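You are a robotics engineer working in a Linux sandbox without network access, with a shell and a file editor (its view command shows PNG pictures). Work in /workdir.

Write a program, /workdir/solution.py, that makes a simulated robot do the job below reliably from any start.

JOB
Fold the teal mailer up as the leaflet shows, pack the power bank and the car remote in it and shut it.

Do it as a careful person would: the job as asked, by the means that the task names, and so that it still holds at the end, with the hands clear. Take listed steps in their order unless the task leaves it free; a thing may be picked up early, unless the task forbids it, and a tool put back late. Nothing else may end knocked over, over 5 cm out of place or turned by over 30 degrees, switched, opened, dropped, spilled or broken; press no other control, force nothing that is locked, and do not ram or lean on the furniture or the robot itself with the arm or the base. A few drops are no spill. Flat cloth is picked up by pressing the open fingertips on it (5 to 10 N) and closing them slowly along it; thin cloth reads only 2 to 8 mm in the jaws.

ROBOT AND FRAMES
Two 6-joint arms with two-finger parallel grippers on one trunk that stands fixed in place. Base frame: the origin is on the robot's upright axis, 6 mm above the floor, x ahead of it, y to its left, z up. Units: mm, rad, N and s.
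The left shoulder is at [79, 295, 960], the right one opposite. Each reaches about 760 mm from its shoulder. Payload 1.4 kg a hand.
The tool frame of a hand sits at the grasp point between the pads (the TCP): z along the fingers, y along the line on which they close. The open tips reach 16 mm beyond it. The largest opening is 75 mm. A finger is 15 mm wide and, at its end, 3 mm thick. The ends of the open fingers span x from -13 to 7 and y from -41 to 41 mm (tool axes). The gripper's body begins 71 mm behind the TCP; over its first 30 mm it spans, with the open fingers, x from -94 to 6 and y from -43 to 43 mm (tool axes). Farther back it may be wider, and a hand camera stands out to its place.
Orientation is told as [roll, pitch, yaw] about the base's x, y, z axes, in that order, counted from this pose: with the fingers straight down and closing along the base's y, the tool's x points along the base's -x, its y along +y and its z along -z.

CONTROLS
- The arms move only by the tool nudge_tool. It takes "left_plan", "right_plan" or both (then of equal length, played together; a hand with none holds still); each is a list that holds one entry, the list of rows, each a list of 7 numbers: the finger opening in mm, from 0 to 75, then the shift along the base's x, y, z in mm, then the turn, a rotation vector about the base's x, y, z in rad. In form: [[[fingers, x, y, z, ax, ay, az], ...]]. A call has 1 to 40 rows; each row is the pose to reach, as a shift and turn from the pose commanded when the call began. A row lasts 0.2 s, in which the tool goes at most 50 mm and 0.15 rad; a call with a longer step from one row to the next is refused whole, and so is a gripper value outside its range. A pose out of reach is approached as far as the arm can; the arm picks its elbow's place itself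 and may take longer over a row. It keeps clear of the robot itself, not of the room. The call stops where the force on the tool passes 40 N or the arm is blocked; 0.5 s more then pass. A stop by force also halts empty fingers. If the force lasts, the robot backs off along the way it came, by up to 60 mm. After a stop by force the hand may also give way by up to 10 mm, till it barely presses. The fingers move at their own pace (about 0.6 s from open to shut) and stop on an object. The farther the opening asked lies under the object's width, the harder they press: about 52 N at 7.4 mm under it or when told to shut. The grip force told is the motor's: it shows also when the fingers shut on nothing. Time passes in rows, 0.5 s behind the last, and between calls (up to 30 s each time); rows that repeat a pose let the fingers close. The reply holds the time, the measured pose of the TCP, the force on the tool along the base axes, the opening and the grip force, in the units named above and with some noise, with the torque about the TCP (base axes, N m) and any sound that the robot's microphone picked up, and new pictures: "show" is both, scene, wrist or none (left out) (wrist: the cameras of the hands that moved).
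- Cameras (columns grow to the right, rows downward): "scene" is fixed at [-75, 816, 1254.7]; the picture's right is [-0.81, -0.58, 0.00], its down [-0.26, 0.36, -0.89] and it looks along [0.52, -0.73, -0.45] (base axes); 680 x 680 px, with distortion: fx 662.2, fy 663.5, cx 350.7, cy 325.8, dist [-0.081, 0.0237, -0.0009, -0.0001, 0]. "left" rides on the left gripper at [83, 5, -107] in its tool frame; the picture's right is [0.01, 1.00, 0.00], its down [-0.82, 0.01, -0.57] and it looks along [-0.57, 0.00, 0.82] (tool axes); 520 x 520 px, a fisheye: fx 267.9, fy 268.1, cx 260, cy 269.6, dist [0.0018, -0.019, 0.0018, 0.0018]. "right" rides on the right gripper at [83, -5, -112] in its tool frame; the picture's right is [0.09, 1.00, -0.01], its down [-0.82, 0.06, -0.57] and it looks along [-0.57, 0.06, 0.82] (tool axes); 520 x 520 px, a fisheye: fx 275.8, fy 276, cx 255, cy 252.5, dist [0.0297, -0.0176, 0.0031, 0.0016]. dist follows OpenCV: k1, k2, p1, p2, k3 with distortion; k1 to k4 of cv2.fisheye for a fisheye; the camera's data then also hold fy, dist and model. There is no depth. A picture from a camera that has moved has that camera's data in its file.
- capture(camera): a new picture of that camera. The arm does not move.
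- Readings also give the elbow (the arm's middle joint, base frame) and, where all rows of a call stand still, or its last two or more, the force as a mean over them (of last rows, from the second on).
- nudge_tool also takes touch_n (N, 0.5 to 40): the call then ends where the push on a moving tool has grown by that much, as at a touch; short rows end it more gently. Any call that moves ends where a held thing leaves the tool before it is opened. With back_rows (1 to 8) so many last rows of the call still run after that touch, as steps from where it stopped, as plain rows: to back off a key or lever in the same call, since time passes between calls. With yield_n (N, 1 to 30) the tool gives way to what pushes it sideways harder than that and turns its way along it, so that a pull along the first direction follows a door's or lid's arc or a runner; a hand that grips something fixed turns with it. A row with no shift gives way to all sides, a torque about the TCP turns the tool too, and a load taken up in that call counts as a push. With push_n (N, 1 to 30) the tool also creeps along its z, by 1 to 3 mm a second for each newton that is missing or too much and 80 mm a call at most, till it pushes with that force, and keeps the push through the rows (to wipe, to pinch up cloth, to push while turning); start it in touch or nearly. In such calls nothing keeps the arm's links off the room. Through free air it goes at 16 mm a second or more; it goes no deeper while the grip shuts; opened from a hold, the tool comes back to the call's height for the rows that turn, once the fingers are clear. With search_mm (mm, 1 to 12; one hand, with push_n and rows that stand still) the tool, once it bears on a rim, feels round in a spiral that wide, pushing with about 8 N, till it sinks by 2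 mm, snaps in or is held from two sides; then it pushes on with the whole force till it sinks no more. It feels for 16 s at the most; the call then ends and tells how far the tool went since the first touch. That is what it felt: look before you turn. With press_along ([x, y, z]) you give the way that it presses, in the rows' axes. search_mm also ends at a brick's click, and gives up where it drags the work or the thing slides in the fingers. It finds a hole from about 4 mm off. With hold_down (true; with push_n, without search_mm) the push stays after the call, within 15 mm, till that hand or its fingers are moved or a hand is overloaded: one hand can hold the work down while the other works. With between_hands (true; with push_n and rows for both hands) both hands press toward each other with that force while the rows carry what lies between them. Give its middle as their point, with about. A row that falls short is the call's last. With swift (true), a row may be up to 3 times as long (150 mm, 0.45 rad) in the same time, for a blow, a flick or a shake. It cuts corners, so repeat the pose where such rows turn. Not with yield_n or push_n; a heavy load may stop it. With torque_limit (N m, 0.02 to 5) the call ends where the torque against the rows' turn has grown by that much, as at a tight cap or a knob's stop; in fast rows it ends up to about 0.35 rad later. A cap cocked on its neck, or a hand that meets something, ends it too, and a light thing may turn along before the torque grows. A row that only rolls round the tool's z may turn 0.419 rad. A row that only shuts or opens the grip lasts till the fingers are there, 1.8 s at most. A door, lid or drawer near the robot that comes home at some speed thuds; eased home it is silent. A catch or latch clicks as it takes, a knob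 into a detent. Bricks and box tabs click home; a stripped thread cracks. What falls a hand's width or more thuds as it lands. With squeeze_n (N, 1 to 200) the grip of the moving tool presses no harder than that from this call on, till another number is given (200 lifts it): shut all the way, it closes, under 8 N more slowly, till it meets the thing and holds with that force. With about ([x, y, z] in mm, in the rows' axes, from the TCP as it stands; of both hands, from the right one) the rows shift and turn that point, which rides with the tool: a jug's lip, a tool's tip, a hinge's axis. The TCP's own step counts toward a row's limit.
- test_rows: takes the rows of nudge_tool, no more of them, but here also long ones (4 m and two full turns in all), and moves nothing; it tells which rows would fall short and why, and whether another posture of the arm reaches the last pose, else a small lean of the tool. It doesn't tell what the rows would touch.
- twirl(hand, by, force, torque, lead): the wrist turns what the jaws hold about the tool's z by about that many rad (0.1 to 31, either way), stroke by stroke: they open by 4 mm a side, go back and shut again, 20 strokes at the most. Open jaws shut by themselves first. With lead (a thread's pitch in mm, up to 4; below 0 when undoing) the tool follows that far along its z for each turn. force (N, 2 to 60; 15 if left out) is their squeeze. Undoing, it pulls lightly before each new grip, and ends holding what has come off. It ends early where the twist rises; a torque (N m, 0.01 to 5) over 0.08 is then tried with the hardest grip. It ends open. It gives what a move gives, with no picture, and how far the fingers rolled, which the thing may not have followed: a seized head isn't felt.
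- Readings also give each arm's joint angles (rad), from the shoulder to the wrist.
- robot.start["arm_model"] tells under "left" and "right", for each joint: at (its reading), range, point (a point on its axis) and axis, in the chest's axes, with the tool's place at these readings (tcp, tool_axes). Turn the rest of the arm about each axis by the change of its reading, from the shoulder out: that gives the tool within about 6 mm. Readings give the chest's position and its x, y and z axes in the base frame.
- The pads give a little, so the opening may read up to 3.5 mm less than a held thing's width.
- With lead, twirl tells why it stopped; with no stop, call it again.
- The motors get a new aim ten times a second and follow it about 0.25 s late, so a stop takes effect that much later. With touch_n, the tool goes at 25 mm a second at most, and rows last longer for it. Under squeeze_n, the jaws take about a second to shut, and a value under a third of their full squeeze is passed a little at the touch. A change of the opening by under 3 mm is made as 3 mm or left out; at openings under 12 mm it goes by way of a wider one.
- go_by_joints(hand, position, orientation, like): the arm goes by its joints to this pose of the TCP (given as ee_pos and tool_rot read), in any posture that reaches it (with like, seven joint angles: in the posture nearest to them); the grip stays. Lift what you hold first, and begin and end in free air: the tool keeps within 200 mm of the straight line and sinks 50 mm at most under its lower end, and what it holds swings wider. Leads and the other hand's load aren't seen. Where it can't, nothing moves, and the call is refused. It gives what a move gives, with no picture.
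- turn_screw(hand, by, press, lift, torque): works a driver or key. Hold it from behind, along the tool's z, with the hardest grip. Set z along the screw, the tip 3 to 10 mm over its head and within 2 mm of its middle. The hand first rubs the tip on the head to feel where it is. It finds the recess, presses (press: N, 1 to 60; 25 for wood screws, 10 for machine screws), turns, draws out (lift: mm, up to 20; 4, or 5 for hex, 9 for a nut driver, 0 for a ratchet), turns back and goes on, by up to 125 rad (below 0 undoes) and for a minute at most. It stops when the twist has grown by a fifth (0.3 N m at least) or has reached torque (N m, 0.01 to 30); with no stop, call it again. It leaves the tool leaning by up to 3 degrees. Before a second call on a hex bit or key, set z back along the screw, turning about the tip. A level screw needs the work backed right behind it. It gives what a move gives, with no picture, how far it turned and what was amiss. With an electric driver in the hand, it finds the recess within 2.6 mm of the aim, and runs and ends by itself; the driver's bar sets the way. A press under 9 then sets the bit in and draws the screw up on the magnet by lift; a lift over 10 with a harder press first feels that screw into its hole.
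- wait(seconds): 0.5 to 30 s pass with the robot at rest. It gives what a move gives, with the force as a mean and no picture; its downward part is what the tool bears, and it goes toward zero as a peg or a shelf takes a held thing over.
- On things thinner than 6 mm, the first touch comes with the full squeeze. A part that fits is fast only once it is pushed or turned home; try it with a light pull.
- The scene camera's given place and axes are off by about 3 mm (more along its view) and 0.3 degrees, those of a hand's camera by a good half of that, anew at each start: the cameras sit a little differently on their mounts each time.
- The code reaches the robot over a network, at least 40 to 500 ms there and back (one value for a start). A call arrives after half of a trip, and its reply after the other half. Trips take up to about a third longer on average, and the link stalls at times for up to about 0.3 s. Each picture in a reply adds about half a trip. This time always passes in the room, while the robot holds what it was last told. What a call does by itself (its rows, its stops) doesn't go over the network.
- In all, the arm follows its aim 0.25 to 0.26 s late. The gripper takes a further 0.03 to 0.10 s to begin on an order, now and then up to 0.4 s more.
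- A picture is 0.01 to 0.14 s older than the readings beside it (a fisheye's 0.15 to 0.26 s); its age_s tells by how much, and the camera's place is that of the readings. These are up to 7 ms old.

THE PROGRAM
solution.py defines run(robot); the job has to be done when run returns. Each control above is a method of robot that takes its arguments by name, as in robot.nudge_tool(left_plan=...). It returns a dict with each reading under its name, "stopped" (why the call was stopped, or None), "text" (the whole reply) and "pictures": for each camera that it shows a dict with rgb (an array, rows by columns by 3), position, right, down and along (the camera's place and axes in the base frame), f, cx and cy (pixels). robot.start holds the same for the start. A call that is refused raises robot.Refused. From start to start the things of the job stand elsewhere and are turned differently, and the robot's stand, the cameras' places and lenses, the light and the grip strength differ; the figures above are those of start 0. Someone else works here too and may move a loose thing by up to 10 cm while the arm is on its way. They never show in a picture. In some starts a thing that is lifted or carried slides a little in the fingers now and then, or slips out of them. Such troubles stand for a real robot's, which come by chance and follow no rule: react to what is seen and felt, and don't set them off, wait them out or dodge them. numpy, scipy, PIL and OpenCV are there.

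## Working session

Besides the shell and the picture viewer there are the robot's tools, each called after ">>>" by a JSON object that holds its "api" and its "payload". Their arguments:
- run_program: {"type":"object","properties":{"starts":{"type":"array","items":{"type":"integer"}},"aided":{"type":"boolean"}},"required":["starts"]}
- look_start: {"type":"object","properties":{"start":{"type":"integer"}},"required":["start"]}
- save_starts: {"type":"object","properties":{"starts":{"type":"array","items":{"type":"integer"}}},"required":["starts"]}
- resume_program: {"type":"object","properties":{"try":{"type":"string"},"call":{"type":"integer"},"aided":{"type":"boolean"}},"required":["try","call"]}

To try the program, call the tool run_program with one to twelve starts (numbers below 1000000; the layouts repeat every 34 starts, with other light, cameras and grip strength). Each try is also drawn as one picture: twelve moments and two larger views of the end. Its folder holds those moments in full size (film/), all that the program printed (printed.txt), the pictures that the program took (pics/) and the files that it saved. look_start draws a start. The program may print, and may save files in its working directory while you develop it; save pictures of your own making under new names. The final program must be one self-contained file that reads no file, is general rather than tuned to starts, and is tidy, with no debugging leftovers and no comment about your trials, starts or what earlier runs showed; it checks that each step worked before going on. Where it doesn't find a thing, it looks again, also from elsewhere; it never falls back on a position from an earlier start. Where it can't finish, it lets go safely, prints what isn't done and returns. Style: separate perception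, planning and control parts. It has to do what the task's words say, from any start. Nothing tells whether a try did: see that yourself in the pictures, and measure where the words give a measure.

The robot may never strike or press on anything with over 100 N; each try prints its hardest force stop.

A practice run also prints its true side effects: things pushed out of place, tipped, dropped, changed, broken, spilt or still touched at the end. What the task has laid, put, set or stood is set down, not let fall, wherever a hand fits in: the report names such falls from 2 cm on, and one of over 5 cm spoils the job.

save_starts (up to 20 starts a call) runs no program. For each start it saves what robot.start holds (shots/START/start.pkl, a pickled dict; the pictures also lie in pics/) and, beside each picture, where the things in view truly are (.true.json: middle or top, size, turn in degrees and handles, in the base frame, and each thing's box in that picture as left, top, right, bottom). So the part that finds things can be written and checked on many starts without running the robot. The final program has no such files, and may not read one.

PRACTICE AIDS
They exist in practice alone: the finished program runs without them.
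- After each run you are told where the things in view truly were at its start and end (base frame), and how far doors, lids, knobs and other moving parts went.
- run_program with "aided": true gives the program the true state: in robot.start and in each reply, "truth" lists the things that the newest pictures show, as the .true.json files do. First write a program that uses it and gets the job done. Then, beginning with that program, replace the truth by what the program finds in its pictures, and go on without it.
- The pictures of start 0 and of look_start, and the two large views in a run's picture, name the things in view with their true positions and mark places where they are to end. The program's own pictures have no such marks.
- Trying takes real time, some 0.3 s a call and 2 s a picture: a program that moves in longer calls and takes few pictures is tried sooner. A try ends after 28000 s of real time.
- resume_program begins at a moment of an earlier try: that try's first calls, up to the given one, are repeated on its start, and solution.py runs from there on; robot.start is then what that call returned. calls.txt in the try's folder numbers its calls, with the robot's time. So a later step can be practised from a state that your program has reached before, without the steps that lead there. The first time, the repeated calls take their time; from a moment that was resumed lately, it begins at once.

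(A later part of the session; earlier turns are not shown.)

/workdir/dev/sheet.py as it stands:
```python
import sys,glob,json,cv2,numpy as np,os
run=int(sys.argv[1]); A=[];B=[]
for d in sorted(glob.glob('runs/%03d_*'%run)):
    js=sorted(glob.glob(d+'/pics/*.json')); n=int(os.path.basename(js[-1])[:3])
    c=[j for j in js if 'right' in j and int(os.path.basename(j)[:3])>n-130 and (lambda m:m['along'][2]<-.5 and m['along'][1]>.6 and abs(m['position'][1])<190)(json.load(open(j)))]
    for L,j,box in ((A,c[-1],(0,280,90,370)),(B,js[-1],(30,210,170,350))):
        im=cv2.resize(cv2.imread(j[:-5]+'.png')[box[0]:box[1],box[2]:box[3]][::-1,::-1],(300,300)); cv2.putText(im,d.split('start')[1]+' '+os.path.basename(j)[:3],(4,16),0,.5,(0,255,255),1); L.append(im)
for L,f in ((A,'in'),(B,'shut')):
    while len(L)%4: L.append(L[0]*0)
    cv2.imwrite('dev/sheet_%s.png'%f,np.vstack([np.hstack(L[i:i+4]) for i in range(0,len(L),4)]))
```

View /workdir/dev/sheet_in.png

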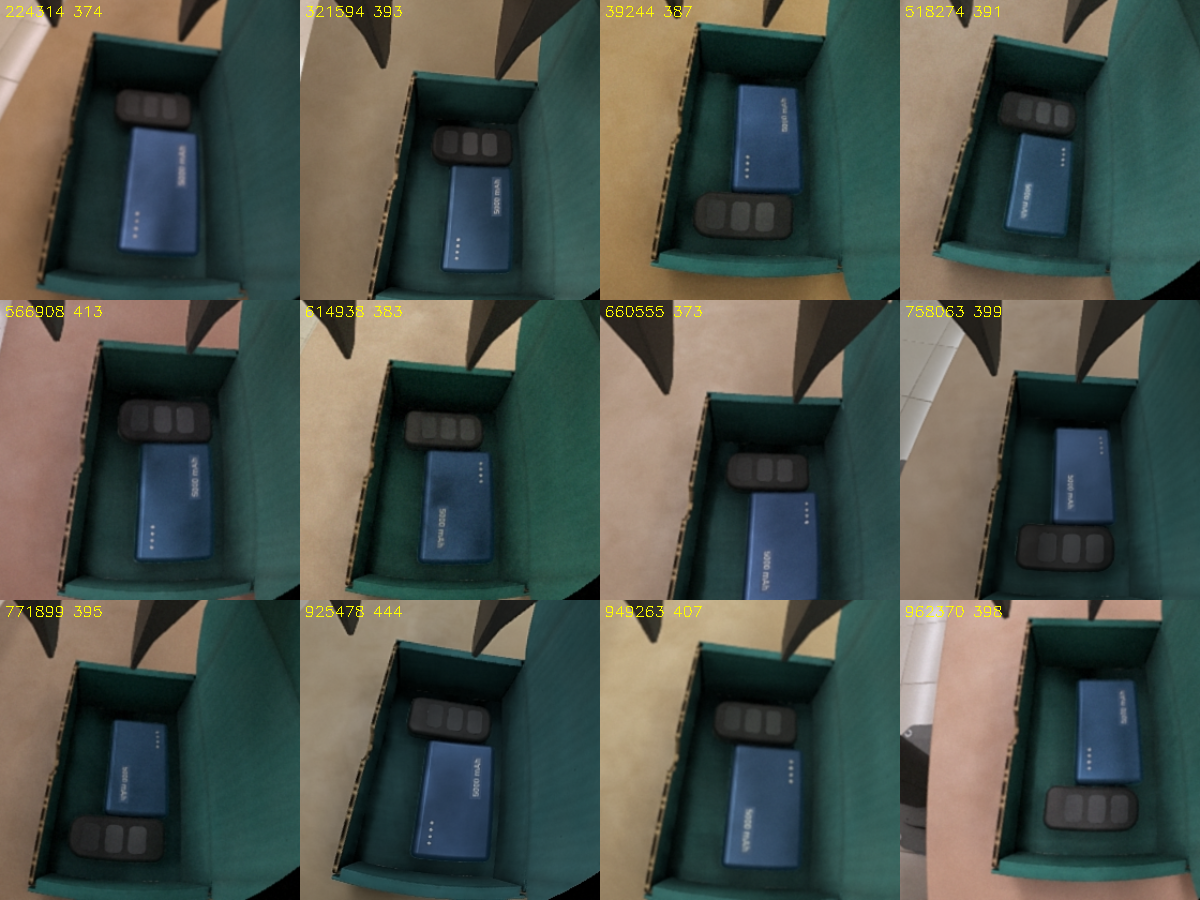

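View /workdir/dev/sheet_shut.png

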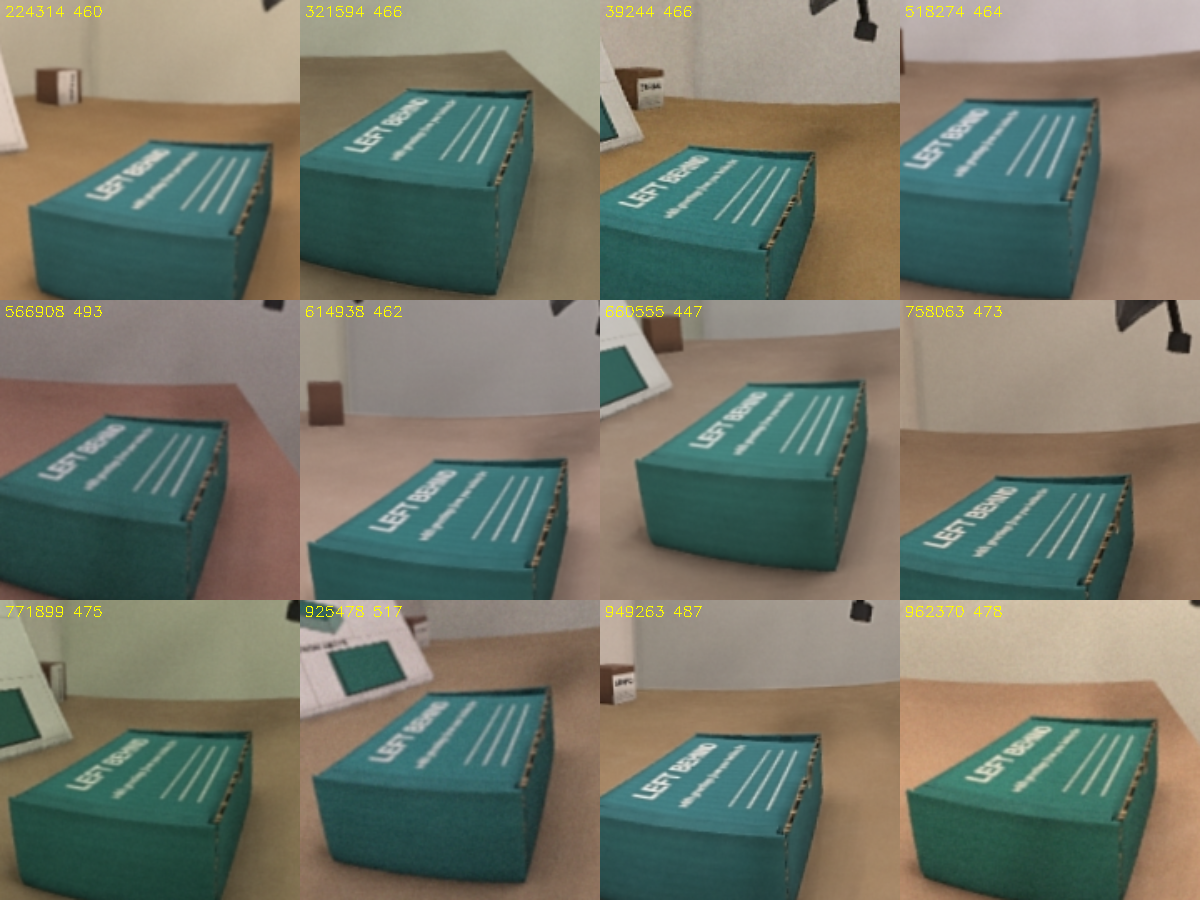

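>>> {"api": "run_program", "payload": {"starts": [356293,646793,519627,192291,619606,773751,729498,144937,274909,729024,329498,295780]}}

```text
start 356293: the program ran to its end; ended at 840 s after 421 calls; force stops 1, the hardest at 40 N; side effects: none; picture: runs/114_start356293/film.png
truly, at the start (base frame, mm): teal mailer middle [289.0, -32.0, 747.0], turned -98.0 degrees; power bank middle [430.0, 204.0, 754.0], turned 85.0 degrees; teal mailer inside top [293.0, -33.0, 749.0], turned -98.0 degrees; car remote middle [296.0, -424.0, 754.0], turned -146.0 degrees; teal mailer left outer wall middle [307.0, 84.0, 747.0], turned to -0.0 degrees (shut 90.0, open 0.0); teal mailer left front ear middle [226.0, 86.0, 747.0], turned to -0.0 degrees (shut 90.0, open 0.0); teal mailer front wall middle [209.0, -20.0, 747.0], turned to -0.0 degrees (shut 90.0, open 0.0); teal mailer left wall top middle [311.0, 116.0, 747.0], turned to 0.0 degrees (shut 90.0, open 0.0); teal mailer left back ear middle [384.0, 63.0, 747.0], turned to 0.0 degrees (shut 90.0, open 0.0); teal mailer back wall middle [370.0, -44.0, 747.0], turned to -0.0 degrees (shut 90.0, open 0.0); teal mailer left inner wall middle [316.0, 147.0, 747.0], turned to 0.0 degrees (shut 90.0, open 0.0); teal mailer right front ear middle [194.0, -127.0, 747.0], turned to -0.0 degrees (shut 90.0, open 0.0); teal mailer right outer wall middle [272.0, -148.0, 747.0], turned to -0.0 degrees (shut 90.0, open 0.0); teal mailer right wall top middle [268.0, -180.0, 747.0], turned to 0.0 degrees (shut 90.0, open 0.0); teal mailer right inner wall middle [263.0, -212.0, 747.0], turned to 0.0 degrees (shut 90.0, open 0.0); teal mailer left lid wing middle [464.0, 41.0, 747.0], turned to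 0.0 degrees (shut 90.0, open 0.0)
truly, at the end (base frame, mm): teal mailer middle [427.0, -15.0, 747.0], turned -94.0 degrees; teal mailer right wall top middle [422.0, -100.0, 806.0], turned to 79.4 degrees (shut 90.0, open 0.0); teal mailer right outer wall middle [421.0, -103.0, 777.0], turned to 89.6 degrees (shut 90.0, open 0.0); teal mailer right inner wall middle [422.0, -96.0, 778.0], turned to 99.8 degrees (shut 90.0, open 0.0); teal mailer left wall top middle [432.0, 70.0, 806.0], turned to 80.1 degrees (shut 90.0, open 0.0); teal mailer left outer wall middle [433.0, 74.0, 777.0], turned to 89.6 degrees (shut 90.0, open 0.0); teal mailer left inner wall middle [432.0, 66.0, 778.0], turned to 99.1 degrees (shut 90.0, open 0.0); teal mailer lid middle [427.0, -15.0, 803.0], turned to 91.3 degrees (shut 90.0, open 0.0); teal mailer front wall middle [374.0, -11.0, 776.0], turned to 89.1 degrees (shut 90.0, open 0.0)
truly, parts that move: teal mailer left outer wall turns from 90 (shut) to 0 (open) degrees: -0 at the start, -0 to 90.8 on the way, 89.6 at the end; teal mailer left front ear turns from 90 (shut) to 0 (open) degrees: -0 at the start, -74.1 to 166.1 on the way, 89.5 at the end; teal mailer front wall turns from 90 (shut) to 0 (open) degrees: -0 at the start, -0 to 160 on the way, 89.1 at the end; teal mailer left wall top turns from 90 (shut) to 0 (open) degrees: 0 at the start, 0 to 99 on the way, 80.1 at the end; teal mailer left back ear turns from 90 (shut) to 0 (open) degrees: 0 at the start, -40.5 to 172 on the way, 89.5 at the end; teal mailer back wall turns from 90 (shut) to 0 (open) degrees: -0 at the start, -0 to 151.3 on the way, 91.3 at the end; teal mailer left inner wall turns from 90 (shut) to 0 (open) degrees: 0 at the start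, 0 to 110.8 on the way, 99.1 at the end; teal mailer right front ear turns from 90 (shut) to 0 (open) degrees: -0 at the start, -74.1 to 162.9 on the way, 89.5 at the end
Trying again, as stopped in row 2 (left hand): the force on the tool passed its limit at 40 N (the readings are from after the stop); the commanded pose is now the measured one
The mailer is folded, packed and shut.

start 646793: the program ran to its end; ended at 754 s after 389 calls; force stops 0; side effects: none; picture: runs/114_start646793/film.png
truly, at the start (base frame, mm): teal mailer middle [402.0, 40.0, 742.0], turned 158.0 degrees; power bank middle [374.0, -301.0, 748.0], turned -148.0 degrees; teal mailer inside top [400.0, 36.0, 743.0], turned 158.0 degrees; car remote middle [405.0, 512.0, 749.0], turned 1.0 degrees; teal mailer right front ear middle [331.0, 154.0, 742.0], turned to -0.0 degrees (shut 90.0, open 0.0); teal mailer right outer wall middle [293.0, 84.0, 742.0], turned to -0.0 degrees (shut 90.0, open 0.0); teal mailer right wall top middle [263.0, 96.0, 742.0], turned to 0.0 degrees (shut 90.0, open 0.0); teal mailer front wall middle [432.0, 115.0, 742.0], turned to 0.0 degrees (shut 90.0, open 0.0); teal mailer right inner wall middle [233.0, 107.0, 742.0], turned to 0.0 degrees (shut 90.0, open 0.0); teal mailer right back ear middle [272.0, 6.0, 742.0], turned to 0.0 degrees (shut 90.0, open 0.0); teal mailer left front ear middle [532.0, 74.0, 742.0], turned to -0.0 degrees (shut 90.0, open 0.0); teal mailer back wall middle [372.0, -36.0, 742.0], turned to -0.0 degrees (shut 90.0, open 0.0); teal mailer left outer wall middle [511.0, -3.0, 742.0], turned to -0.0 degrees (shut 90.0, open 0.0); teal mailer right lid wing middle [251.0, -74.0, 742.0],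 turned to 0.0 degrees (shut 90.0, open 0.0); teal mailer tuck flap middle [314.0, -181.0, 742.0], turned to -0.0 degrees (shut 90.0, open 0.0); teal mailer left wall top middle [541.0, -15.0, 742.0], turned to 0.0 degrees (shut 90.0, open 0.0)
truly, at the end (base frame, mm): teal mailer middle [413.0, -6.0, 742.0], turned -97.0 degrees; teal mailer right wall top middle [403.0, -91.0, 801.0], turned to 80.6 degrees (shut 90.0, open 0.0); teal mailer right outer wall middle [402.0, -94.0, 771.0], turned to 89.6 degrees (shut 90.0, open 0.0); teal mailer right inner wall middle [403.0, -87.0, 773.0], turned to 98.6 degrees (shut 90.0, open 0.0); teal mailer left wall top middle [424.0, 78.0, 801.0], turned to 80.0 degrees (shut 90.0, open 0.0); teal mailer left outer wall middle [424.0, 82.0, 771.0], turned to 89.6 degrees (shut 90.0, open 0.0); teal mailer left inner wall middle [423.0, 75.0, 773.0], turned to 99.2 degrees (shut 90.0, open 0.0); teal mailer lid middle [413.0, -6.0, 798.0], turned to 91.3 degrees (shut 90.0, open 0.0); teal mailer front wall middle [361.0, 0.0, 771.0], turned to 89.1 degrees (shut 90.0, open 0.0); teal mailer tuck flap middle [364.0, 0.0, 770.0], turned to 88.3 degrees (shut 90.0, open 0.0)
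truly, parts that move: teal mailer right front ear turns from 90 (shut) to 0 (open) degrees: -0 at the start, -73.6 to 164.5 on the way, 89.5 at the end; teal mailer right outer wall turns from 90 (shut) to 0 (open) degrees: -0 at the start, -0 to 90.6 on the way, 89.6 at the end; teal mailer right wall top turns from 90 (shut) to 0 (open) degrees: 0 at the start, 0 to 98.6 on the way, 80.6 at the end; teal mailer front wall turns from 90 (shut) to 0 (open) degrees: 0 at the start, 0 to 159.8 on the way, 89.1 at the end; teal mailer right inner wall turns from 90 (shut) to 0 (open) degrees: 0 at the start, 0 to 111.4 on the way, 98.6 at the end; teal mailer right back ear turns from 90 (shut) to 0 (open) degrees: 0 at the start, -45.9 to 155.7 on the way, 89.5 at the end; teal mailer left front ear turns from 90 (shut) to 0 (open) degrees: -0 at the start, -73.6 to 163.8 on the way, 89.5 at the end; teal mailer back wall turns from 90 (shut) to 0 (open) degrees: -0 at the start, -0 to 152.7 on the way, 91.3 at the end
The mailer is folded, packed and shut.

start 519627: the program ran to its end; ended at 886 s after 397 calls; force stops 0; side effects: none; picture: runs/114_start519627/film.png
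truly, at the start (base frame, mm): teal mailer middle [406.0, 21.0, 742.0], turned -59.0 degrees; power bank middle [459.0, -326.0, 748.0], turned -155.0 degrees; teal mailer inside top [409.0, 23.0, 743.0], turned -59.0 degrees; car remote middle [280.0, 311.0, 748.0], turned 70.0 degrees; teal mailer left inner wall middle [311.0, 176.0, 742.0], turned to 0.0 degrees (shut 90.0, open 0.0); teal mailer left wall top middle [328.0, 149.0, 742.0], turned to 0.0 degrees (shut 90.0, open 0.0); teal mailer left outer wall middle [345.0, 121.0, 742.0], turned to -0.0 degrees (shut 90.0, open 0.0); teal mailer left back ear middle [418.0, 155.0, 742.0], turned to 0.0 degrees (shut 90.0, open 0.0); teal mailer left front ear middle [281.0, 71.0, 742.0], turned to -0.0 degrees (shut 90.0, open 0.0); teal mailer left lid wing middle [493.0, 189.0, 742.0], turned to 0.0 degrees (shut 90.0, open 0.0); teal mailer front wall middle [336.0, -21.0, 742.0], turned to 0.0 degrees (shut 90.0, open 0.0); teal mailer back wall middle [476.0, 63.0, 742.0], turned to -0.0 degrees (shut 90.0, open 0.0); teal mailer right front ear middle [393.0, -113.0, 742.0], turned to -0.0 degrees (shut 90.0, open 0.0); teal mailer lid middle [544.0, 105.0, 742.0], turned to -0.0 degrees (shut 90.0, open 0.0); teal mailer right outer wall middle [467.0, -80.0, 742.0], turned to -0.0 degrees (shut 90.0, open 0.0); teal mailer right wall top middle [484.0, -107.0, 742.0], turned to 0.0 degrees (shut 90.0, open 0.0)
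truly, at the end (base frame, mm): teal mailer middle [420.0, 19.0, 742.0], turned -93.0 degrees; teal mailer left wall top middle [425.0, 104.0, 800.0], turned to 80.7 degrees (shut 90.0, open 0.0); teal mailer left outer wall middle [425.0, 107.0, 771.0], turned to 89.6 degrees (shut 90.0, open 0.0); teal mailer left inner wall middle [425.0, 100.0, 772.0], turned to 98.5 degrees (shut 90.0, open 0.0); teal mailer right wall top middle [416.0, -66.0, 800.0], turned to 80.5 degrees (shut 90.0, open 0.0); teal mailer right outer wall middle [416.0, -70.0, 771.0], turned to 89.6 degrees (shut 90.0, open 0.0); teal mailer right inner wall middle [416.0, -63.0, 772.0], turned to 98.7 degrees (shut 90.0, open 0.0); teal mailer front wall middle [368.0, 21.0, 770.0], turned to 89.1 degrees (shut 90.0, open 0.0); teal mailer lid middle [421.0, 19.0, 797.0], turned to 91.3 degrees (shut 90.0, open 0.0)
truly, parts that move: teal mailer left inner wall turns from 90 (shut) to 0 (open) degrees: 0 at the start, 0 to 111.6 on the way, 98.5 at the end; teal mailer left wall top turns from 90 (shut) to 0 (open) degrees: 0 at the start, 0 to 98.9 on the way, 80.7 at the end; teal mailer left outer wall turns from 90 (shut) to 0 (open) degrees: -0 at the start, -0 to 90.6 on the way, 89.6 at the end; teal mailer left back ear turns from 90 (shut) to 0 (open) degrees: 0 at the start, -44.5 to 160 on the way, 89.5 at the end; teal mailer left front ear turns from 90 (shut) to 0 (open) degrees: -0 at the start, -71.3 to 164.9 on the way, 89.5 at the end; teal mailer left lid wing turns from 90 (shut) to 0 (open) degrees: 0 at the start, -13 to 156.2 on the way, 91.7 at the end; teal mailer front wall turns from 90 (shut) to 0 (open) degrees: 0 at the start, 0 to 159.4 on the way, 89.1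 at the end; teal mailer back wall turns from 90 (shut) to 0 (open) degrees: -0 at the start, -0 to 152.3 on the way, 91.3 at the end
The mailer is folded, packed and shut.

start 192291: the program ran to its end; ended at 860 s after 444 calls; force stops 0; side effects: none; picture: runs/114_start192291/film.png
truly, at the start (base frame, mm): teal mailer middle [461.0, -30.0, 748.0], turned -82.0 degrees; power bank middle [620.0, 270.0, 755.0], turned -110.0 degrees; teal mailer inside top [465.0, -29.0, 749.0], turned -82.0 degrees; car remote middle [635.0, -188.0, 755.0], turned 14.0 degrees; teal mailer left inner wall middle [437.0, 150.0, 748.0], turned to 0.0 degrees (shut 90.0, open 0.0); teal mailer right inner wall middle [486.0, -210.0, 748.0], turned to 0.0 degrees (shut 90.0, open 0.0); teal mailer right front ear middle [396.0, -147.0, 748.0], turned to -0.0 degrees (shut 90.0, open 0.0); teal mailer left wall top middle [441.0, 119.0, 748.0], turned to 0.0 degrees (shut 90.0, open 0.0); teal mailer right wall top middle [481.0, -178.0, 748.0], turned to 0.0 degrees (shut 90.0, open 0.0)
truly, at the end (base frame, mm): teal mailer middle [441.0, 10.0, 748.0], turned -88.0 degrees; teal mailer left wall top middle [437.0, 95.0, 807.0], turned to 80.3 degrees (shut 90.0, open 0.0); teal mailer left outer wall middle [437.0, 98.0, 777.0], turned to 89.6 degrees (shut 90.0, open 0.0); teal mailer left inner wall middle [437.0, 91.0, 779.0], turned to 98.9 degrees (shut 90.0, open 0.0); teal mailer right wall top middle [444.0, -75.0, 806.0], turned to 82.8 degrees (shut 90.0, open 0.0); teal mailer right outer wall middle [444.0, -79.0, 777.0], turned to 89.6 degrees (shut 90.0, open 0.0); teal mailer right inner wall middle [444.0, -72.0, 778.0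], turned to 96.4 degrees (shut 90.0, open 0.0); teal mailer front wall middle [388.0, 7.0, 777.0], turned to 89.1 degrees (shut 90.0, open 0.0); teal mailer lid middle [441.0, 10.0, 804.0], turned to 91.3 degrees (shut 90.0, open 0.0)
truly, parts that move: teal mailer left inner wall turns from 90 (shut) to 0 (open) degrees: 0 at the start, 0 to 111.1 on the way, 98.9 at the end; teal mailer right inner wall turns from 90 (shut) to 0 (open) degrees: 0 at the start, 0 to 100.4 on the way, 96.4 at the end; teal mailer right front ear turns from 90 (shut) to 0 (open) degrees: -0 at the start, -70.7 to 162.8 on the way, 89.5 at the end; teal mailer left wall top turns from 90 (shut) to 0 (open) degrees: 0 at the start, 0 to 98.6 on the way, 80.3 at the end; teal mailer right wall top turns from 90 (shut) to 0 (open) degrees: 0 at the start, 0 to 98.7 on the way, 82.8 at the end; teal mailer right outer wall turns from 90 (shut) to 0 (open) degrees: -0 at the start, -0 to 90.6 on the way, 89.6 at the end; teal mailer left front ear turns from 90 (shut) to 0 (open) degrees: -0 at the start, -70.7 to 160.8 on the way, 89.5 at the end; teal mailer left outer wall turns from 90 (shut) to 0 (open) degrees: -0 at the start, -0 to 90.5 on the way, 89.6 at the end
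The mailer is folded, packed and shut.

start 619606: the program ran to its end; ended at 784 s after 408 calls; force stops 0; side effects: none; picture: runs/114_start619606/film.png
truly, at the start (base frame, mm): teal mailer middle [358.0, -118.0, 735.0], turned 114.0 degrees; power bank middle [349.0, -383.0, 741.0], turned 38.0 degrees; teal mailer inside top [354.0, -120.0, 736.0], turned 114.0 degrees; car remote middle [441.0, 245.0, 742.0], turned -68.0 degrees; teal mailer left back ear middle [328.0, -249.0, 735.0], turned to 0.0 degrees (shut 90.0, open 0.0); teal mailer left lid wing middle [250.0, -274.0, 735.0], turned to 0.0 degrees (shut 90.0, open 0.0); teal mailer left outer wall middle [405.0, -226.0, 735.0], turned to -0.0 degrees (shut 90.0, open 0.0); teal mailer left wall top middle [418.0, -255.0, 735.0], turned to 0.0 degrees (shut 90.0, open 0.0); teal mailer left inner wall middle [431.0, -284.0, 735.0], turned to 0.0 degrees (shut 90.0, open 0.0); teal mailer back wall middle [283.0, -151.0, 735.0], turned to -0.0 degrees (shut 90.0, open 0.0); teal mailer lid middle [210.0, -184.0, 735.0], turned to -0.0 degrees (shut 90.0, open 0.0); teal mailer tuck flap middle [140.0, -215.0, 735.0], turned to -0.0 degrees (shut 90.0, open 0.0); teal mailer left front ear middle [475.0, -184.0, 735.0], turned to -0.0 degrees (shut 90.0, open 0.0); teal mailer front wall middle [432.0, -85.0, 735.0], turned to 0.0 degrees (shut 90.0, open 0.0); teal mailer right lid wing middle [170.0, -94.0, 735.0], turned to -0.0 degrees (shut 90.0, open 0.0); teal mailer right back ear middle [241.0, -52.0, 735.0], turned to 0.0 degrees (shut 90.0, open 0.0)
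truly, at the end (base frame, mm): teal mailer middle [420.0, 4.0, 735.0], turned -98.0 degrees; teal mailer right wall top middle [408.0, -80.0, 793.0], turned to 80.2 degrees (shut 90.0, open 0.0); teal mailer left wall top middle [432.0, 89.0, 793.0], turned to 80.8 degrees (shut 90.0, open 0.0); teal mailer right outer wall middle [408.0, -83.0, 764.0], turned to 89.6 degrees (shut 90.0, open 0.0); teal mailer right inner wall middle [409.0, -76.0, 765.0], turned to 99.0 degrees (shut 90.0, open 0.0); teal mailer left outer wall middle [433.0, 92.0, 764.0], turned to 89.6 degrees (shut 90.0, open 0.0); teal mailer left inner wall middle [432.0, 85.0, 765.0], turned to 98.4 degrees (shut 90.0, open 0.0); teal mailer front wall middle [368.0, 12.0, 763.0], turned to 89.1 degrees (shut 90.0, open 0.0); teal mailer lid middle [420.0, 4.0, 790.0], turned to 91.3 degrees (shut 90.0, open 0.0)
truly, parts that move: teal mailer left back ear turns from 90 (shut) to 0 (open) degrees: 0 at the start, -41.3 to 170 on the way, 89.5 at the end; teal mailer left lid wing turns from 90 (shut) to 0 (open) degrees: 0 at the start, -10.4 to 155.6 on the way, 91.1 at the end; teal mailer left outer wall turns from 90 (shut) to 0 (open) degrees: -0 at the start, -0 to 90.7 on the way, 89.6 at the end; teal mailer left wall top turns from 90 (shut) to 0 (open) degrees: 0 at the start, 0 to 98.7 on the way, 80.8 at the end; teal mailer left inner wall turns from 90 (shut) to 0 (open) degrees: 0 at the start, 0 to 111.2 on the way, 98.4 at the end; teal mailer back wall turns from 90 (shut) to 0 (open) degrees: -0 at the start, -0 to 151.5 on the way, 91.3 at the end; teal mailer lid turns from 90 (shut) to 0 (open) degrees: -0 at the start, -13.6 to 91.3 on the way, 91.3 at the end; teal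 mailer tuck flap turns from 90 (shut) to 0 (open) degrees: -0 at the start, -0 to 133.8 on the way, 88.3 at the end
The mailer is folded, packed and shut.

start 773751: the program ran to its end; ended at 796 s after 415 calls; force stops 0; side effects: none; picture: runs/114_start773751/film.png
truly, at the start (base frame, mm): teal mailer middle [456.0, -25.0, 737.0], turned -51.0 degrees; power bank middle [532.0, -329.0, 744.0], turned 23.0 degrees; teal mailer inside top [459.0, -22.0, 739.0], turned -51.0 degrees; car remote middle [450.0, 233.0, 744.0], turned -4.0 degrees; teal mailer left inner wall middle [343.0, 117.0, 737.0], turned to 0.0 degrees (shut 90.0, open 0.0); teal mailer left wall top middle [363.0, 93.0, 737.0], turned to 0.0 degrees (shut 90.0, open 0.0)
truly, at the end (base frame, mm): teal mailer middle [432.0, 13.0, 737.0], turned -94.0 degrees; teal mailer left wall top middle [439.0, 98.0, 796.0], turned to 81.5 degrees (shut 90.0, open 0.0); teal mailer left outer wall middle [439.0, 101.0, 767.0], turned to 89.6 degrees (shut 90.0, open 0.0); teal mailer left inner wall middle [439.0, 94.0, 768.0], turned to 97.7 degrees (shut 90.0, open 0.0); teal mailer right wall top middle [426.0, -72.0, 796.0], turned to 79.0 degrees (shut 90.0, open 0.0); teal mailer right outer wall middle [426.0, -75.0, 767.0], turned to 89.6 degrees (shut 90.0, open 0.0); teal mailer right inner wall middle [426.0, -68.0, 768.0], turned to 100.1 degrees (shut 90.0, open 0.0); teal mailer front wall middle [380.0, 17.0, 766.0], turned to 89.1 degrees (shut 90.0, open 0.0); teal mailer lid middle [433.0, 13.0, 793.0], turned to 91.2 degrees (shut 90.0, open 0.0)
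truly, parts that move: teal mailer left inner wall turns from 90 (shut) to 0 (open) degrees: 0 at the start, 0 to 110.9 on the way, 97.7 at the end; teal mailer left wall top turns from 90 (shut) to 0 (open) degrees: 0 at the start, 0 to 98.5 on the way, 81.5 at the end; teal mailer right front ear turns from 90 (shut) to 0 (open) degrees: -0 at the start, -69 to 163.6 on the way, 89.5 at the end; teal mailer left back ear turns from 90 (shut) to 0 (open) degrees: 0 at the start, -45.5 to 165.1 on the way, 89.5 at the end; teal mailer left lid wing turns from 90 (shut) to 0 (open) degrees: 0 at the start, -12.8 to 157.8 on the way, 92.6 at the end; teal mailer left outer wall turns from 90 (shut) to 0 (open) degrees: -0 at the start, -0 to 90.6 on the way, 89.6 at the end; teal mailer front wall turns from 90 (shut) to 0 (open) degrees: 0 at the start, 0 to 158.6 on the way, 89.1 at the end; teal mailer right inner wall turns from 90 (shut) to 0 (open) degrees: 0 at the start, 0 to 113.2 on the way, 100.1 at the end
The mailer is folded, packed and shut.

start 729498: the program ran to its end; ended at 871 s after 420 calls; force stops 0; side effects: none; picture: runs/114_start729498/film.png
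truly, at the start (base frame, mm): teal mailer middle [516.0, 54.0, 746.0], turned 47.0 degrees; power bank middle [457.0, 319.0, 752.0], turned 37.0 degrees; teal mailer inside top [513.0, 57.0, 748.0], turned 47.0 degrees; car remote middle [655.0, -404.0, 753.0], turned 133.0 degrees; teal mailer tuck flap middle [343.0, 217.0, 746.0], turned to -0.0 degrees (shut 90.0, open 0.0); teal mailer right lid wing middle [465.0, 237.0, 746.0], turned to 0.0 degrees (shut 90.0, open 0.0); teal mailer lid middle [398.0, 165.0, 746.0], turned to -0.0 degrees (shut 90.0, open 0.0)
truly, at the end (base frame, mm): teal mailer middle [486.0, 16.0, 746.0], turned -88.0 degrees; teal mailer left wall top middle [482.0, 101.0, 805.0], turned to 82.0 degrees (shut 90.0, open 0.0); teal mailer left outer wall middle [482.0, 104.0, 776.0], turned to 89.6 degrees (shut 90.0, open 0.0); teal mailer left inner wall middle [482.0, 97.0, 777.0], turned to 97.2 degrees (shut 90.0, open 0.0); teal mailer right wall top middle [489.0, -70.0, 805.0], turned to 80.4 degrees (shut 90.0, open 0.0); teal mailer right outer wall middle [489.0, -73.0, 776.0], turned to 89.6 degrees (shut 90.0, open 0.0); teal mailer right inner wall middle [489.0, -66.0, 777.0], turned to 98.8 degrees (shut 90.0, open 0.0); teal mailer front wall middle [433.0, 14.0, 775.0], turned to 89.1 degrees (shut 90.0, open 0.0); teal mailer tuck flap middle [436.0, 14.0, 774.0], turned to 88.3 degrees (shut 90.0, open 0.0); teal mailer lid middle [486.0, 16.0, 802.0], turned to 91.3 degrees (shut 90.0, open 0.0)
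truly, parts that move: teal mailer tuck flap turns from 90 (shut) to 0 (open) degrees: -0 at the start, -0 to 133.2 on the way, 88.3 at the end; teal mailer right lid wing turns from 90 (shut) to 0 (open) degrees: 0 at the start, -8 to 172 on the way, 92.3 at the end; teal mailer lid turns from 90 (shut) to 0 (open) degrees: -0 at the start, -13.3 to 91.3 on the way, 91.3 at the end; teal mailer left lid wing turns from 90 (shut) to 0 (open) degrees: 0 at the start, -8 to 155.8 on the way, 91.3 at the end; teal mailer right back ear turns from 90 (shut) to 0 (open) degrees: 0 at the start, -37.9 to 162.7 on the way, 89.5 at the end; teal mailer back wall turns from 90 (shut) to 0 (open) degrees: -0 at the start, -0 to 150.6 on the way, 91.3 at the end; teal mailer left inner wall turns from 90 (shut) to 0 (open) degrees: 0 at the start, 0 to 105.7 on the way, 97.2 at the end; teal mailer left wall top turns from 90 (shut) to 0 (open) degrees: 0 at the start, 0 to 99.2 on the way, 82 at the end
The mailer is folded, packed and shut.

start 144937: the program ran to its end; ended at 826 s after 419 calls; force stops 0; side effects: none; picture: runs/114_start144937/film.png
truly, at the start (base frame, mm): teal mailer middle [476.0, 67.0, 749.0], turned 152.0 degrees; power bank middle [437.0, 335.0, 755.0], turned -125.0 degrees; teal mailer inside top [474.0, 63.0, 750.0], turned 152.0 degrees; car remote middle [357.0, -288.0, 756.0], turned 155.0 degrees; teal mailer tuck flap middle [363.0, -142.0, 749.0], turned to -0.0 degrees (shut 90.0, open 0.0); teal mailer right lid wing middle [313.0, -29.0, 749.0], turned to 0.0 degrees (shut 90.0, open 0.0); teal mailer lid middle [399.0, -75.0, 749.0], turned to -0.0 degrees (shut 90.0, open 0.0); teal mailer back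 wall middle [437.0, -5.0, 749.0], turned to -0.0 degrees (shut 90.0, open 0.0); teal mailer right back ear middle [343.0, 47.0, 749.0], turned to 0.0 degrees (shut 90.0, open 0.0); teal mailer left lid wing middle [486.0, -122.0, 749.0], turned to 0.0 degrees (shut 90.0, open 0.0); teal mailer left back ear middle [533.0, -55.0, 749.0], turned to 0.0 degrees (shut 90.0, open 0.0); teal mailer right outer wall middle [373.0, 123.0, 749.0], turned to -0.0 degrees (shut 90.0, open 0.0); teal mailer right wall top middle [344.0, 138.0, 749.0], turned to 0.0 degrees (shut 90.0, open 0.0); teal mailer right inner wall middle [316.0, 153.0, 749.0], turned to 0.0 degrees (shut 90.0, open 0.0); teal mailer left outer wall middle [580.0, 11.0, 749.0], turned to -0.0 degrees (shut 90.0, open 0.0); teal mailer left wall top middle [608.0, -5.0, 749.0], turned to 0.0 degrees (shut 90.0, open 0.0)
truly, at the end (base frame, mm): teal mailer middle [415.0, -6.0, 749.0], turned -90.0 degrees; teal mailer right wall top middle [415.0, -91.0, 807.0], turned to 81.2 degrees (shut 90.0, open 0.0); teal mailer right outer wall middle [415.0, -94.0, 778.0], turned to 89.6 degrees (shut 90.0, open 0.0); teal mailer right inner wall middle [415.0, -87.0, 779.0], turned to 98.0 degrees (shut 90.0, open 0.0); teal mailer left wall top middle [415.0, 79.0, 807.0], turned to 80.0 degrees (shut 90.0, open 0.0); teal mailer left outer wall middle [415.0, 83.0, 778.0], turned to 89.6 degrees (shut 90.0, open 0.0); teal mailer left inner wall middle [415.0, 76.0, 779.0], turned to 99.2 degrees (shut 90.0, open 0.0); teal mailer front wall middle [362.0, -6.0, 777.0], turned to 89.1 degrees (shut 90.0, open 0.0); teal mailer lid middle [415.0, -6.0, 804.0], turned to 91.3 degrees (shut 90.0, open 0.0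)
truly, parts that move: teal mailer tuck flap turns from 90 (shut) to 0 (open) degrees: -0 at the start, -0 to 137.8 on the way, 88.3 at the end; teal mailer right lid wing turns from 90 (shut) to 0 (open) degrees: 0 at the start, -13.6 to 172 on the way, 92.1 at the end; teal mailer lid turns from 90 (shut) to 0 (open) degrees: -0 at the start, -15.1 to 91.3 on the way, 91.3 at the end; teal mailer back wall turns from 90 (shut) to 0 (open) degrees: -0 at the start, -0 to 152.4 on the way, 91.3 at the end; teal mailer right back ear turns from 90 (shut) to 0 (open) degrees: 0 at the start, -44.9 to 160.2 on the way, 89.5 at the end; teal mailer left lid wing turns from 90 (shut) to 0 (open) degrees: 0 at the start, -13.6 to 159.9 on the way, 93.7 at the end; teal mailer left back ear turns from 90 (shut) to 0 (open) degrees: 0 at the start, -44.9 to 169.2 on the way, 89.5 at the end; teal mailer right outer wall turns from 90 (shut) to 0 (open) degrees: -0 at the start, -0 to 90.6 on the way, 89.6 at the end
The mailer is folded, packed and shut.

start 274909: the program ran to its end; ended at 814 s after 437 calls; force stops 0; side effects: none; picture: runs/114_start274909/film.png
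truly, at the start (base frame, mm): teal mailer middle [393.0, 123.0, 746.0], turned -116.0 degrees; power bank middle [560.0, -249.0, 753.0], turned -36.0 degrees; teal mailer inside top [397.0, 121.0, 748.0], turned -116.0 degrees; car remote middle [273.0, 292.0, 753.0], turned -99.0 degrees; teal mailer right inner wall middle [314.0, -40.0, 746.0], turned to 0.0 degrees (shut 90.0, open 0.0); teal mailer right wall top middle [327.0, -12.0, 746.0], turned to 0.0 degrees (shut 90.0, open 0.0); teal mailer right outer wall middle [342.0, 17.0, 746.0], turned to -0.0 degrees (shut 90.0, open 0.0); teal mailer right back ear middle [418.0, -9.0, 746.0], turned to 0.0 degrees (shut 90.0, open 0.0); teal mailer right front ear middle [274.0, 61.0, 746.0], turned to -0.0 degrees (shut 90.0, open 0.0); teal mailer right lid wing middle [496.0, -36.0, 746.0], turned to 0.0 degrees (shut 90.0, open 0.0); teal mailer left front ear middle [368.0, 255.0, 746.0], turned to -0.0 degrees (shut 90.0, open 0.0); teal mailer front wall middle [320.0, 159.0, 746.0], turned to 0.0 degrees (shut 90.0, open 0.0); teal mailer back wall middle [466.0, 87.0, 746.0], turned to -0.0 degrees (shut 90.0, open 0.0); teal mailer left outer wall middle [445.0, 229.0, 746.0], turned to -0.0 degrees (shut 90.0, open 0.0); teal mailer left wall top middle [459.0, 258.0, 746.0], turned to 0.0 degrees (shut 90.0, open 0.0); teal mailer left inner wall middle [473.0, 286.0, 746.0], turned to 0.0 degrees (shut 90.0, open 0.0)
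truly, at the end (base frame, mm): teal mailer middle [422.0, 4.0, 746.0], turned -96.0 degrees; teal mailer right wall top middle [414.0, -81.0, 805.0], turned to 80.5 degrees (shut 90.0, open 0.0); teal mailer right outer wall middle [413.0, -84.0, 776.0], turned to 89.6 degrees (shut 90.0, open 0.0); teal mailer right inner wall middle [414.0, -77.0, 777.0], turned to 98.7 degrees (shut 90.0, open 0.0); teal mailer left wall top middle [431.0, 89.0, 805.0], turned to 79.8 degrees (shut 90.0, open 0.0); teal mailer left outer wall middle [431.0, 92.0, 776.0], turned to 89.6 degrees (shut 90.0, open 0.0); teal mailer left inner wall middle [430.0, 85.0, 777.0], turned to 99.3 degrees (shut 90.0, open 0.0); teal mailer lid middle [422.0, 4.0, 802.0], turned to 91.3 degrees (shut 90.0, open 0.0); teal mailer front wall middle [370.0, 9.0, 775.0], turned to 89.1 degrees (shut 90.0, open 0.0)
truly, parts that move: teal mailer right inner wall turns from 90 (shut) to 0 (open) degrees: 0 at the start, 0 to 111.6 on the way, 98.7 at the end; teal mailer right wall top turns from 90 (shut) to 0 (open) degrees: 0 at the start, 0 to 98.2 on the way, 80.5 at the end; teal mailer right outer wall turns from 90 (shut) to 0 (open) degrees: -0 at the start, -0 to 90.7 on the way, 89.6 at the end; teal mailer right back ear turns from 90 (shut) to 0 (open) degrees: 0 at the start, -45 to 167.3 on the way, 89.5 at the end; teal mailer right front ear turns from 90 (shut) to 0 (open) degrees: -0 at the start, -72.9 to 163.1 on the way, 89.5 at the end; teal mailer right lid wing turns from 90 (shut) to 0 (open) degrees: 0 at the start, -13.4 to 172 on the way, 90.2 at the end; teal mailer left front ear turns from 90 (shut) to 0 (open) degrees: -0 at the start, -72.9 to 164.2 on the way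, 89.5 at the end; teal mailer front wall turns from 90 (shut) to 0 (open) degrees: 0 at the start, 0 to 159.8 on the way, 89.1 at the end
The mailer is folded, packed and shut.

start 729024: the program ran to its end; ended at 845 s after 419 calls; force stops 0; side effects: none; picture: runs/114_start729024/film.png
truly, at the start (base frame, mm): teal mailer middle [313.0, 40.0, 737.0], turned -96.0 degrees; power bank middle [409.0, -264.0, 743.0], turned -106.0 degrees; teal mailer inside top [317.0, 40.0, 738.0], turned -96.0 degrees; car remote middle [449.0, 328.0, 743.0], turned -91.0 degrees; teal mailer right wall top middle [297.0, -109.0, 737.0], turned to 0.0 degrees (shut 90.0, open 0.0); teal mailer right outer wall middle [300.0, -76.0, 737.0], turned to -0.0 degrees (shut 90.0, open 0.0); teal mailer right inner wall middle [293.0, -140.0, 737.0], turned to 0.0 degrees (shut 90.0, open 0.0); teal mailer right back ear middle [381.0, -75.0, 737.0], turned to 0.0 degrees (shut 90.0, open 0.0); teal mailer right front ear middle [222.0, -58.0, 737.0], turned to -0.0 degrees (shut 90.0, open 0.0); teal mailer right lid wing middle [463.0, -74.0, 737.0], turned to 0.0 degrees (shut 90.0, open 0.0); teal mailer back wall middle [394.0, 32.0, 737.0], turned to -0.0 degrees (shut 90.0, open 0.0); teal mailer front wall middle [232.0, 49.0, 737.0], turned to 0.0 degrees (shut 90.0, open 0.0); teal mailer lid middle [473.0, 23.0, 737.0], turned to -0.0 degrees (shut 90.0, open 0.0); teal mailer left back ear middle [404.0, 139.0, 737.0], turned to 0.0 degrees (shut 90.0, open 0.0); teal mailer left outer wall middle [325.0, 157.0, 737.0], turned to -0.0 degrees (shut 90.0, open 0.0); teal mailer tuck flap middle [549.0, 15.0, 737.0], turned to -0.0 degrees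 (shut 90.0, open 0.0)
truly, at the end (base frame, mm): teal mailer middle [431.0, -19.0, 737.0], turned -97.0 degrees; teal mailer right wall top middle [421.0, -104.0, 795.0], turned to 82.9 degrees (shut 90.0, open 0.0); teal mailer right outer wall middle [420.0, -107.0, 766.0], turned to 89.6 degrees (shut 90.0, open 0.0); teal mailer right inner wall middle [421.0, -100.0, 767.0], turned to 96.3 degrees (shut 90.0, open 0.0); teal mailer left wall top middle [441.0, 65.0, 796.0], turned to 81.5 degrees (shut 90.0, open 0.0); teal mailer left outer wall middle [441.0, 68.0, 766.0], turned to 89.6 degrees (shut 90.0, open 0.0); teal mailer left inner wall middle [440.0, 61.0, 768.0], turned to 97.7 degrees (shut 90.0, open 0.0); teal mailer lid middle [431.0, -19.0, 793.0], turned to 91.3 degrees (shut 90.0, open 0.0); teal mailer front wall middle [378.0, -13.0, 766.0], turned to 89.1 degrees (shut 90.0, open 0.0)
truly, parts that move: teal mailer right wall top turns from 90 (shut) to 0 (open) degrees: 0 at the start, 0 to 98.7 on the way, 82.9 at the end; teal mailer right outer wall turns from 90 (shut) to 0 (open) degrees: -0 at the start, -0 to 90.6 on the way, 89.6 at the end; teal mailer right inner wall turns from 90 (shut) to 0 (open) degrees: 0 at the start, 0 to 104.9 on the way, 96.3 at the end; teal mailer right back ear turns from 90 (shut) to 0 (open) degrees: 0 at the start, -43.9 to 159.2 on the way, 89.5 at the end; teal mailer right front ear turns from 90 (shut) to 0 (open) degrees: -0 at the start, -75.2 to 164.2 on the way, 89.5 at the end; teal mailer right lid wing turns from 90 (shut) to 0 (open) degrees: 0 at the start, -13.1 to 172 on the way, 90.9 at the end; teal mailer back wall turns from 90 (shut) to 0 (open) degrees: -0 at the start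, -0 to 152.2 on the way, 91.3 at the end; teal mailer front wall turns from 90 (shut) to 0 (open) degrees: 0 at the start, 0 to 160.3 on the way, 89.1 at the end
The mailer is folded, packed and shut.

start 329498: the program ran to its end; ended at 823 s after 408 calls; force stops 0; side effects: none; picture: runs/114_start329498/film.png
truly, at the start (base frame, mm): teal mailer middle [397.0, -94.0, 741.0], turned -35.0 degrees; power bank middle [497.0, -446.0, 747.0], turned -175.0 degrees; teal mailer inside top [399.0, -91.0, 742.0], turned -35.0 degrees; car remote middle [377.0, 178.0, 747.0], turned -160.0 degrees; teal mailer left inner wall middle [247.0, 10.0, 741.0], turned to 0.0 degrees (shut 90.0, open 0.0); teal mailer left wall top middle [274.0, -8.0, 741.0], turned to 0.0 degrees (shut 90.0, open 0.0); teal mailer left outer wall middle [300.0, -27.0, 741.0], turned to -0.0 degrees (shut 90.0, open 0.0); teal mailer left back ear middle [354.0, 34.0, 741.0], turned to 0.0 degrees (shut 90.0, open 0.0); teal mailer left front ear middle [262.0, -98.0, 741.0], turned to -0.0 degrees (shut 90.0, open 0.0); teal mailer left lid wing middle [408.0, 95.0, 741.0], turned to 0.0 degrees (shut 90.0, open 0.0); teal mailer back wall middle [443.0, -27.0, 741.0], turned to -0.0 degrees (shut 90.0, open 0.0); teal mailer front wall middle [350.0, -160.0, 741.0], turned to 0.0 degrees (shut 90.0, open 0.0); teal mailer lid middle [489.0, 39.0, 741.0], turned to -0.0 degrees (shut 90.0, open 0.0); teal mailer tuck flap middle [532.0, 101.0, 741.0], turned to -0.0 degrees (shut 90.0, open 0.0); teal mailer right back ear middle [531.0, -89.0, 741.0], turned to 0.0 degrees (shut 90.0, open 0.0); teal mailer right outer wall middle [493.0, -161.0, 741.0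], turned to -0.0 degrees (shut 90.0, open 0.0)
truly, at the end (base frame, mm): teal mailer middle [423.0, 18.0, 741.0], turned -98.0 degrees; teal mailer left wall top middle [434.0, 103.0, 799.0], turned to 80.4 degrees (shut 90.0, open 0.0); teal mailer left front ear middle [404.0, 106.0, 769.0], turned to 89.5 degrees (shut 90.0, open 0.0); teal mailer left outer wall middle [434.0, 106.0, 770.0], turned to 89.6 degrees (shut 90.0, open 0.0); teal mailer left inner wall middle [433.0, 99.0, 771.0], turned to 98.8 degrees (shut 90.0, open 0.0); teal mailer right wall top middle [412.0, -66.0, 799.0], turned to 80.0 degrees (shut 90.0, open 0.0); teal mailer right outer wall middle [411.0, -70.0, 770.0], turned to 89.6 degrees (shut 90.0, open 0.0); teal mailer right inner wall middle [412.0, -63.0, 771.0], turned to 99.2 degrees (shut 90.0, open 0.0); teal mailer front wall middle [370.0, 25.0, 769.0], turned to 89.1 degrees (shut 90.0, open 0.0); teal mailer tuck flap middle [373.0, 25.0, 768.0], turned to 88.3 degrees (shut 90.0, open 0.0); teal mailer lid middle [423.0, 18.0, 796.0], turned to 91.3 degrees (shut 90.0, open 0.0)
truly, parts that move: teal mailer left inner wall turns from 90 (shut) to 0 (open) degrees: 0 at the start, 0 to 111.6 on the way, 98.8 at the end; teal mailer left wall top turns from 90 (shut) to 0 (open) degrees: 0 at the start, 0 to 98.1 on the way, 80.4 at the end; teal mailer left outer wall turns from 90 (shut) to 0 (open) degrees: -0 at the start, -0 to 90.7 on the way, 89.6 at the end; teal mailer left back ear turns from 90 (shut) to 0 (open) degrees: 0 at the start, -50.8 to 166.5 on the way, 89.5 at the end; teal mailer left front ear turns from 90 (shut) to 0 (open) degrees: -0 at the start, -76.4 to 166.1 on the way, 89.5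 at the end; teal mailer left lid wing turns from 90 (shut) to 0 (open) degrees: 0 at the start, -18.8 to 163.8 on the way, 92.3 at the end; teal mailer back wall turns from 90 (shut) to 0 (open) degrees: -0 at the start, -0 to 154.2 on the way, 91.3 at the end; teal mailer front wall turns from 90 (shut) to 0 (open) degrees: 0 at the start, 0 to 160.6 on the way, 89.1 at the end
The mailer is folded, packed and shut.

start 295780: the program ran to its end; ended at 880 s after 416 calls; force stops 0; side effects: none; picture: runs/114_start295780/film.png
truly, at the start (base frame, mm): teal mailer middle [444.0, 14.0, 745.0], turned -102.0 degrees; power bank middle [296.0, -270.0, 751.0], turned -100.0 degrees; teal mailer inside top [448.0, 13.0, 746.0], turned -102.0 degrees; car remote middle [466.0, 353.0, 752.0], turned 82.0 degrees; teal mailer right front ear middle [344.0, -76.0, 745.0], turned to -0.0 degrees (shut 90.0, open 0.0); teal mailer right inner wall middle [408.0, -164.0, 745.0], turned to 0.0 degrees (shut 90.0, open 0.0); teal mailer right wall top middle [414.0, -133.0, 745.0], turned to 0.0 degrees (shut 90.0, open 0.0); teal mailer left front ear middle [388.0, 136.0, 745.0], turned to -0.0 degrees (shut 90.0, open 0.0); teal mailer right outer wall middle [421.0, -101.0, 745.0], turned to -0.0 degrees (shut 90.0, open 0.0); teal mailer front wall middle [365.0, 30.0, 745.0], turned to 0.0 degrees (shut 90.0, open 0.0); teal mailer left outer wall middle [468.0, 129.0, 745.0], turned to -0.0 degrees (shut 90.0, open 0.0); teal mailer left wall top middle [475.0, 161.0, 745.0], turned to 0.0 degrees (shut 90.0, open 0.0); teal mailer right back ear middle [501.0, -108.0, 745.0], turned to 0.0 degrees (shut 90.0, open 0.0); teal mailer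 left inner wall middle [481.0, 192.0, 745.0], turned to 0.0 degrees (shut 90.0, open 0.0); teal mailer left back ear middle [545.0, 103.0, 745.0], turned to 0.0 degrees (shut 90.0, open 0.0); teal mailer back wall middle [524.0, -3.0, 745.0], turned to -0.0 degrees (shut 90.0, open 0.0)
truly, at the end (base frame, mm): teal mailer middle [425.0, 8.0, 745.0], turned -96.0 degrees; teal mailer right wall top middle [416.0, -77.0, 803.0], turned to 80.6 degrees (shut 90.0, open 0.0); teal mailer left wall top middle [433.0, 93.0, 803.0], turned to 80.2 degrees (shut 90.0, open 0.0); teal mailer right outer wall middle [416.0, -80.0, 774.0], turned to 89.6 degrees (shut 90.0, open 0.0); teal mailer left outer wall middle [433.0, 96.0, 774.0], turned to 89.6 degrees (shut 90.0, open 0.0); teal mailer right inner wall middle [417.0, -73.0, 775.0], turned to 98.6 degrees (shut 90.0, open 0.0); teal mailer left inner wall middle [432.0, 89.0, 775.0], turned to 99.0 degrees (shut 90.0, open 0.0); teal mailer front wall middle [372.0, 13.0, 773.0], turned to 89.1 degrees (shut 90.0, open 0.0); teal mailer lid middle [425.0, 8.0, 800.0], turned to 91.3 degrees (shut 90.0, open 0.0)
truly, parts that move: teal mailer right front ear turns from 90 (shut) to 0 (open) degrees: -0 at the start, -72.6 to 164.5 on the way, 89.5 at the end; teal mailer right inner wall turns from 90 (shut) to 0 (open) degrees: 0 at the start, 0 to 106.2 on the way, 98.6 at the end; teal mailer right wall top turns from 90 (shut) to 0 (open) degrees: 0 at the start, 0 to 98.9 on the way, 80.6 at the end; teal mailer left front ear turns from 90 (shut) to 0 (open) degrees: -0 at the start, -72.6 to 163.3 on the way, 89.5 at the end; teal mailer right outer wall turns from 90 (shut) to 0 (open) degrees: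 -0 at the start, -0 to 90.6 on the way, 89.6 at the end; teal mailer front wall turns from 90 (shut) to 0 (open) degrees: 0 at the start, 0 to 159.5 on the way, 89.1 at the end; teal mailer left outer wall turns from 90 (shut) to 0 (open) degrees: -0 at the start, -0 to 90.6 on the way, 89.6 at the end; teal mailer left wall top turns from 90 (shut) to 0 (open) degrees: 0 at the start, 0 to 99.1 on the way, 80.2 at the end
The mailer is folded, packed and shut.
```

```bash
cd /workdir && cmp solution.py dev/v5.py && echo same && python3 dev/sheet.py 114 && grep -nE "open\(|imread|pickle|np\.load|truth|import " solution.py; grep -nE "#" solution.py | grep -iE "start [0-9]|run [0-9]|trial|tried|earlier|debug" ; grep -c "print(" solution.py; cat runs/114_*/printed.txt | sort | uniq -c; cat runs/113_*/printed.txt | sort | uniq -c; cat runs/112_*/printed.txt | sort | uniq -c
```

```text
same
5:import contextlib
6:import copy
7:import itertools
8:import re
9:from collections import namedtuple
10:from functools import partial
12:import cv2
13:import numpy as np
14:from scipy import ndimage, spatial
3
     12 The mailer is folded, packed and shut.
      1 Trying again, as stopped in row 2 (left hand): the force on the tool passed its limit at 40 N (the readings are from after the stop); the commanded pose is now the measured one
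     12 The mailer is folded, packed and shut.
     12 The mailer is folded, packed and shut.
      1 Trying again, as stopped in row 5 (left hand): the force on the tool passed its limit at 40 N (the readings are from after the stop); the commanded pose is now the measured one
```

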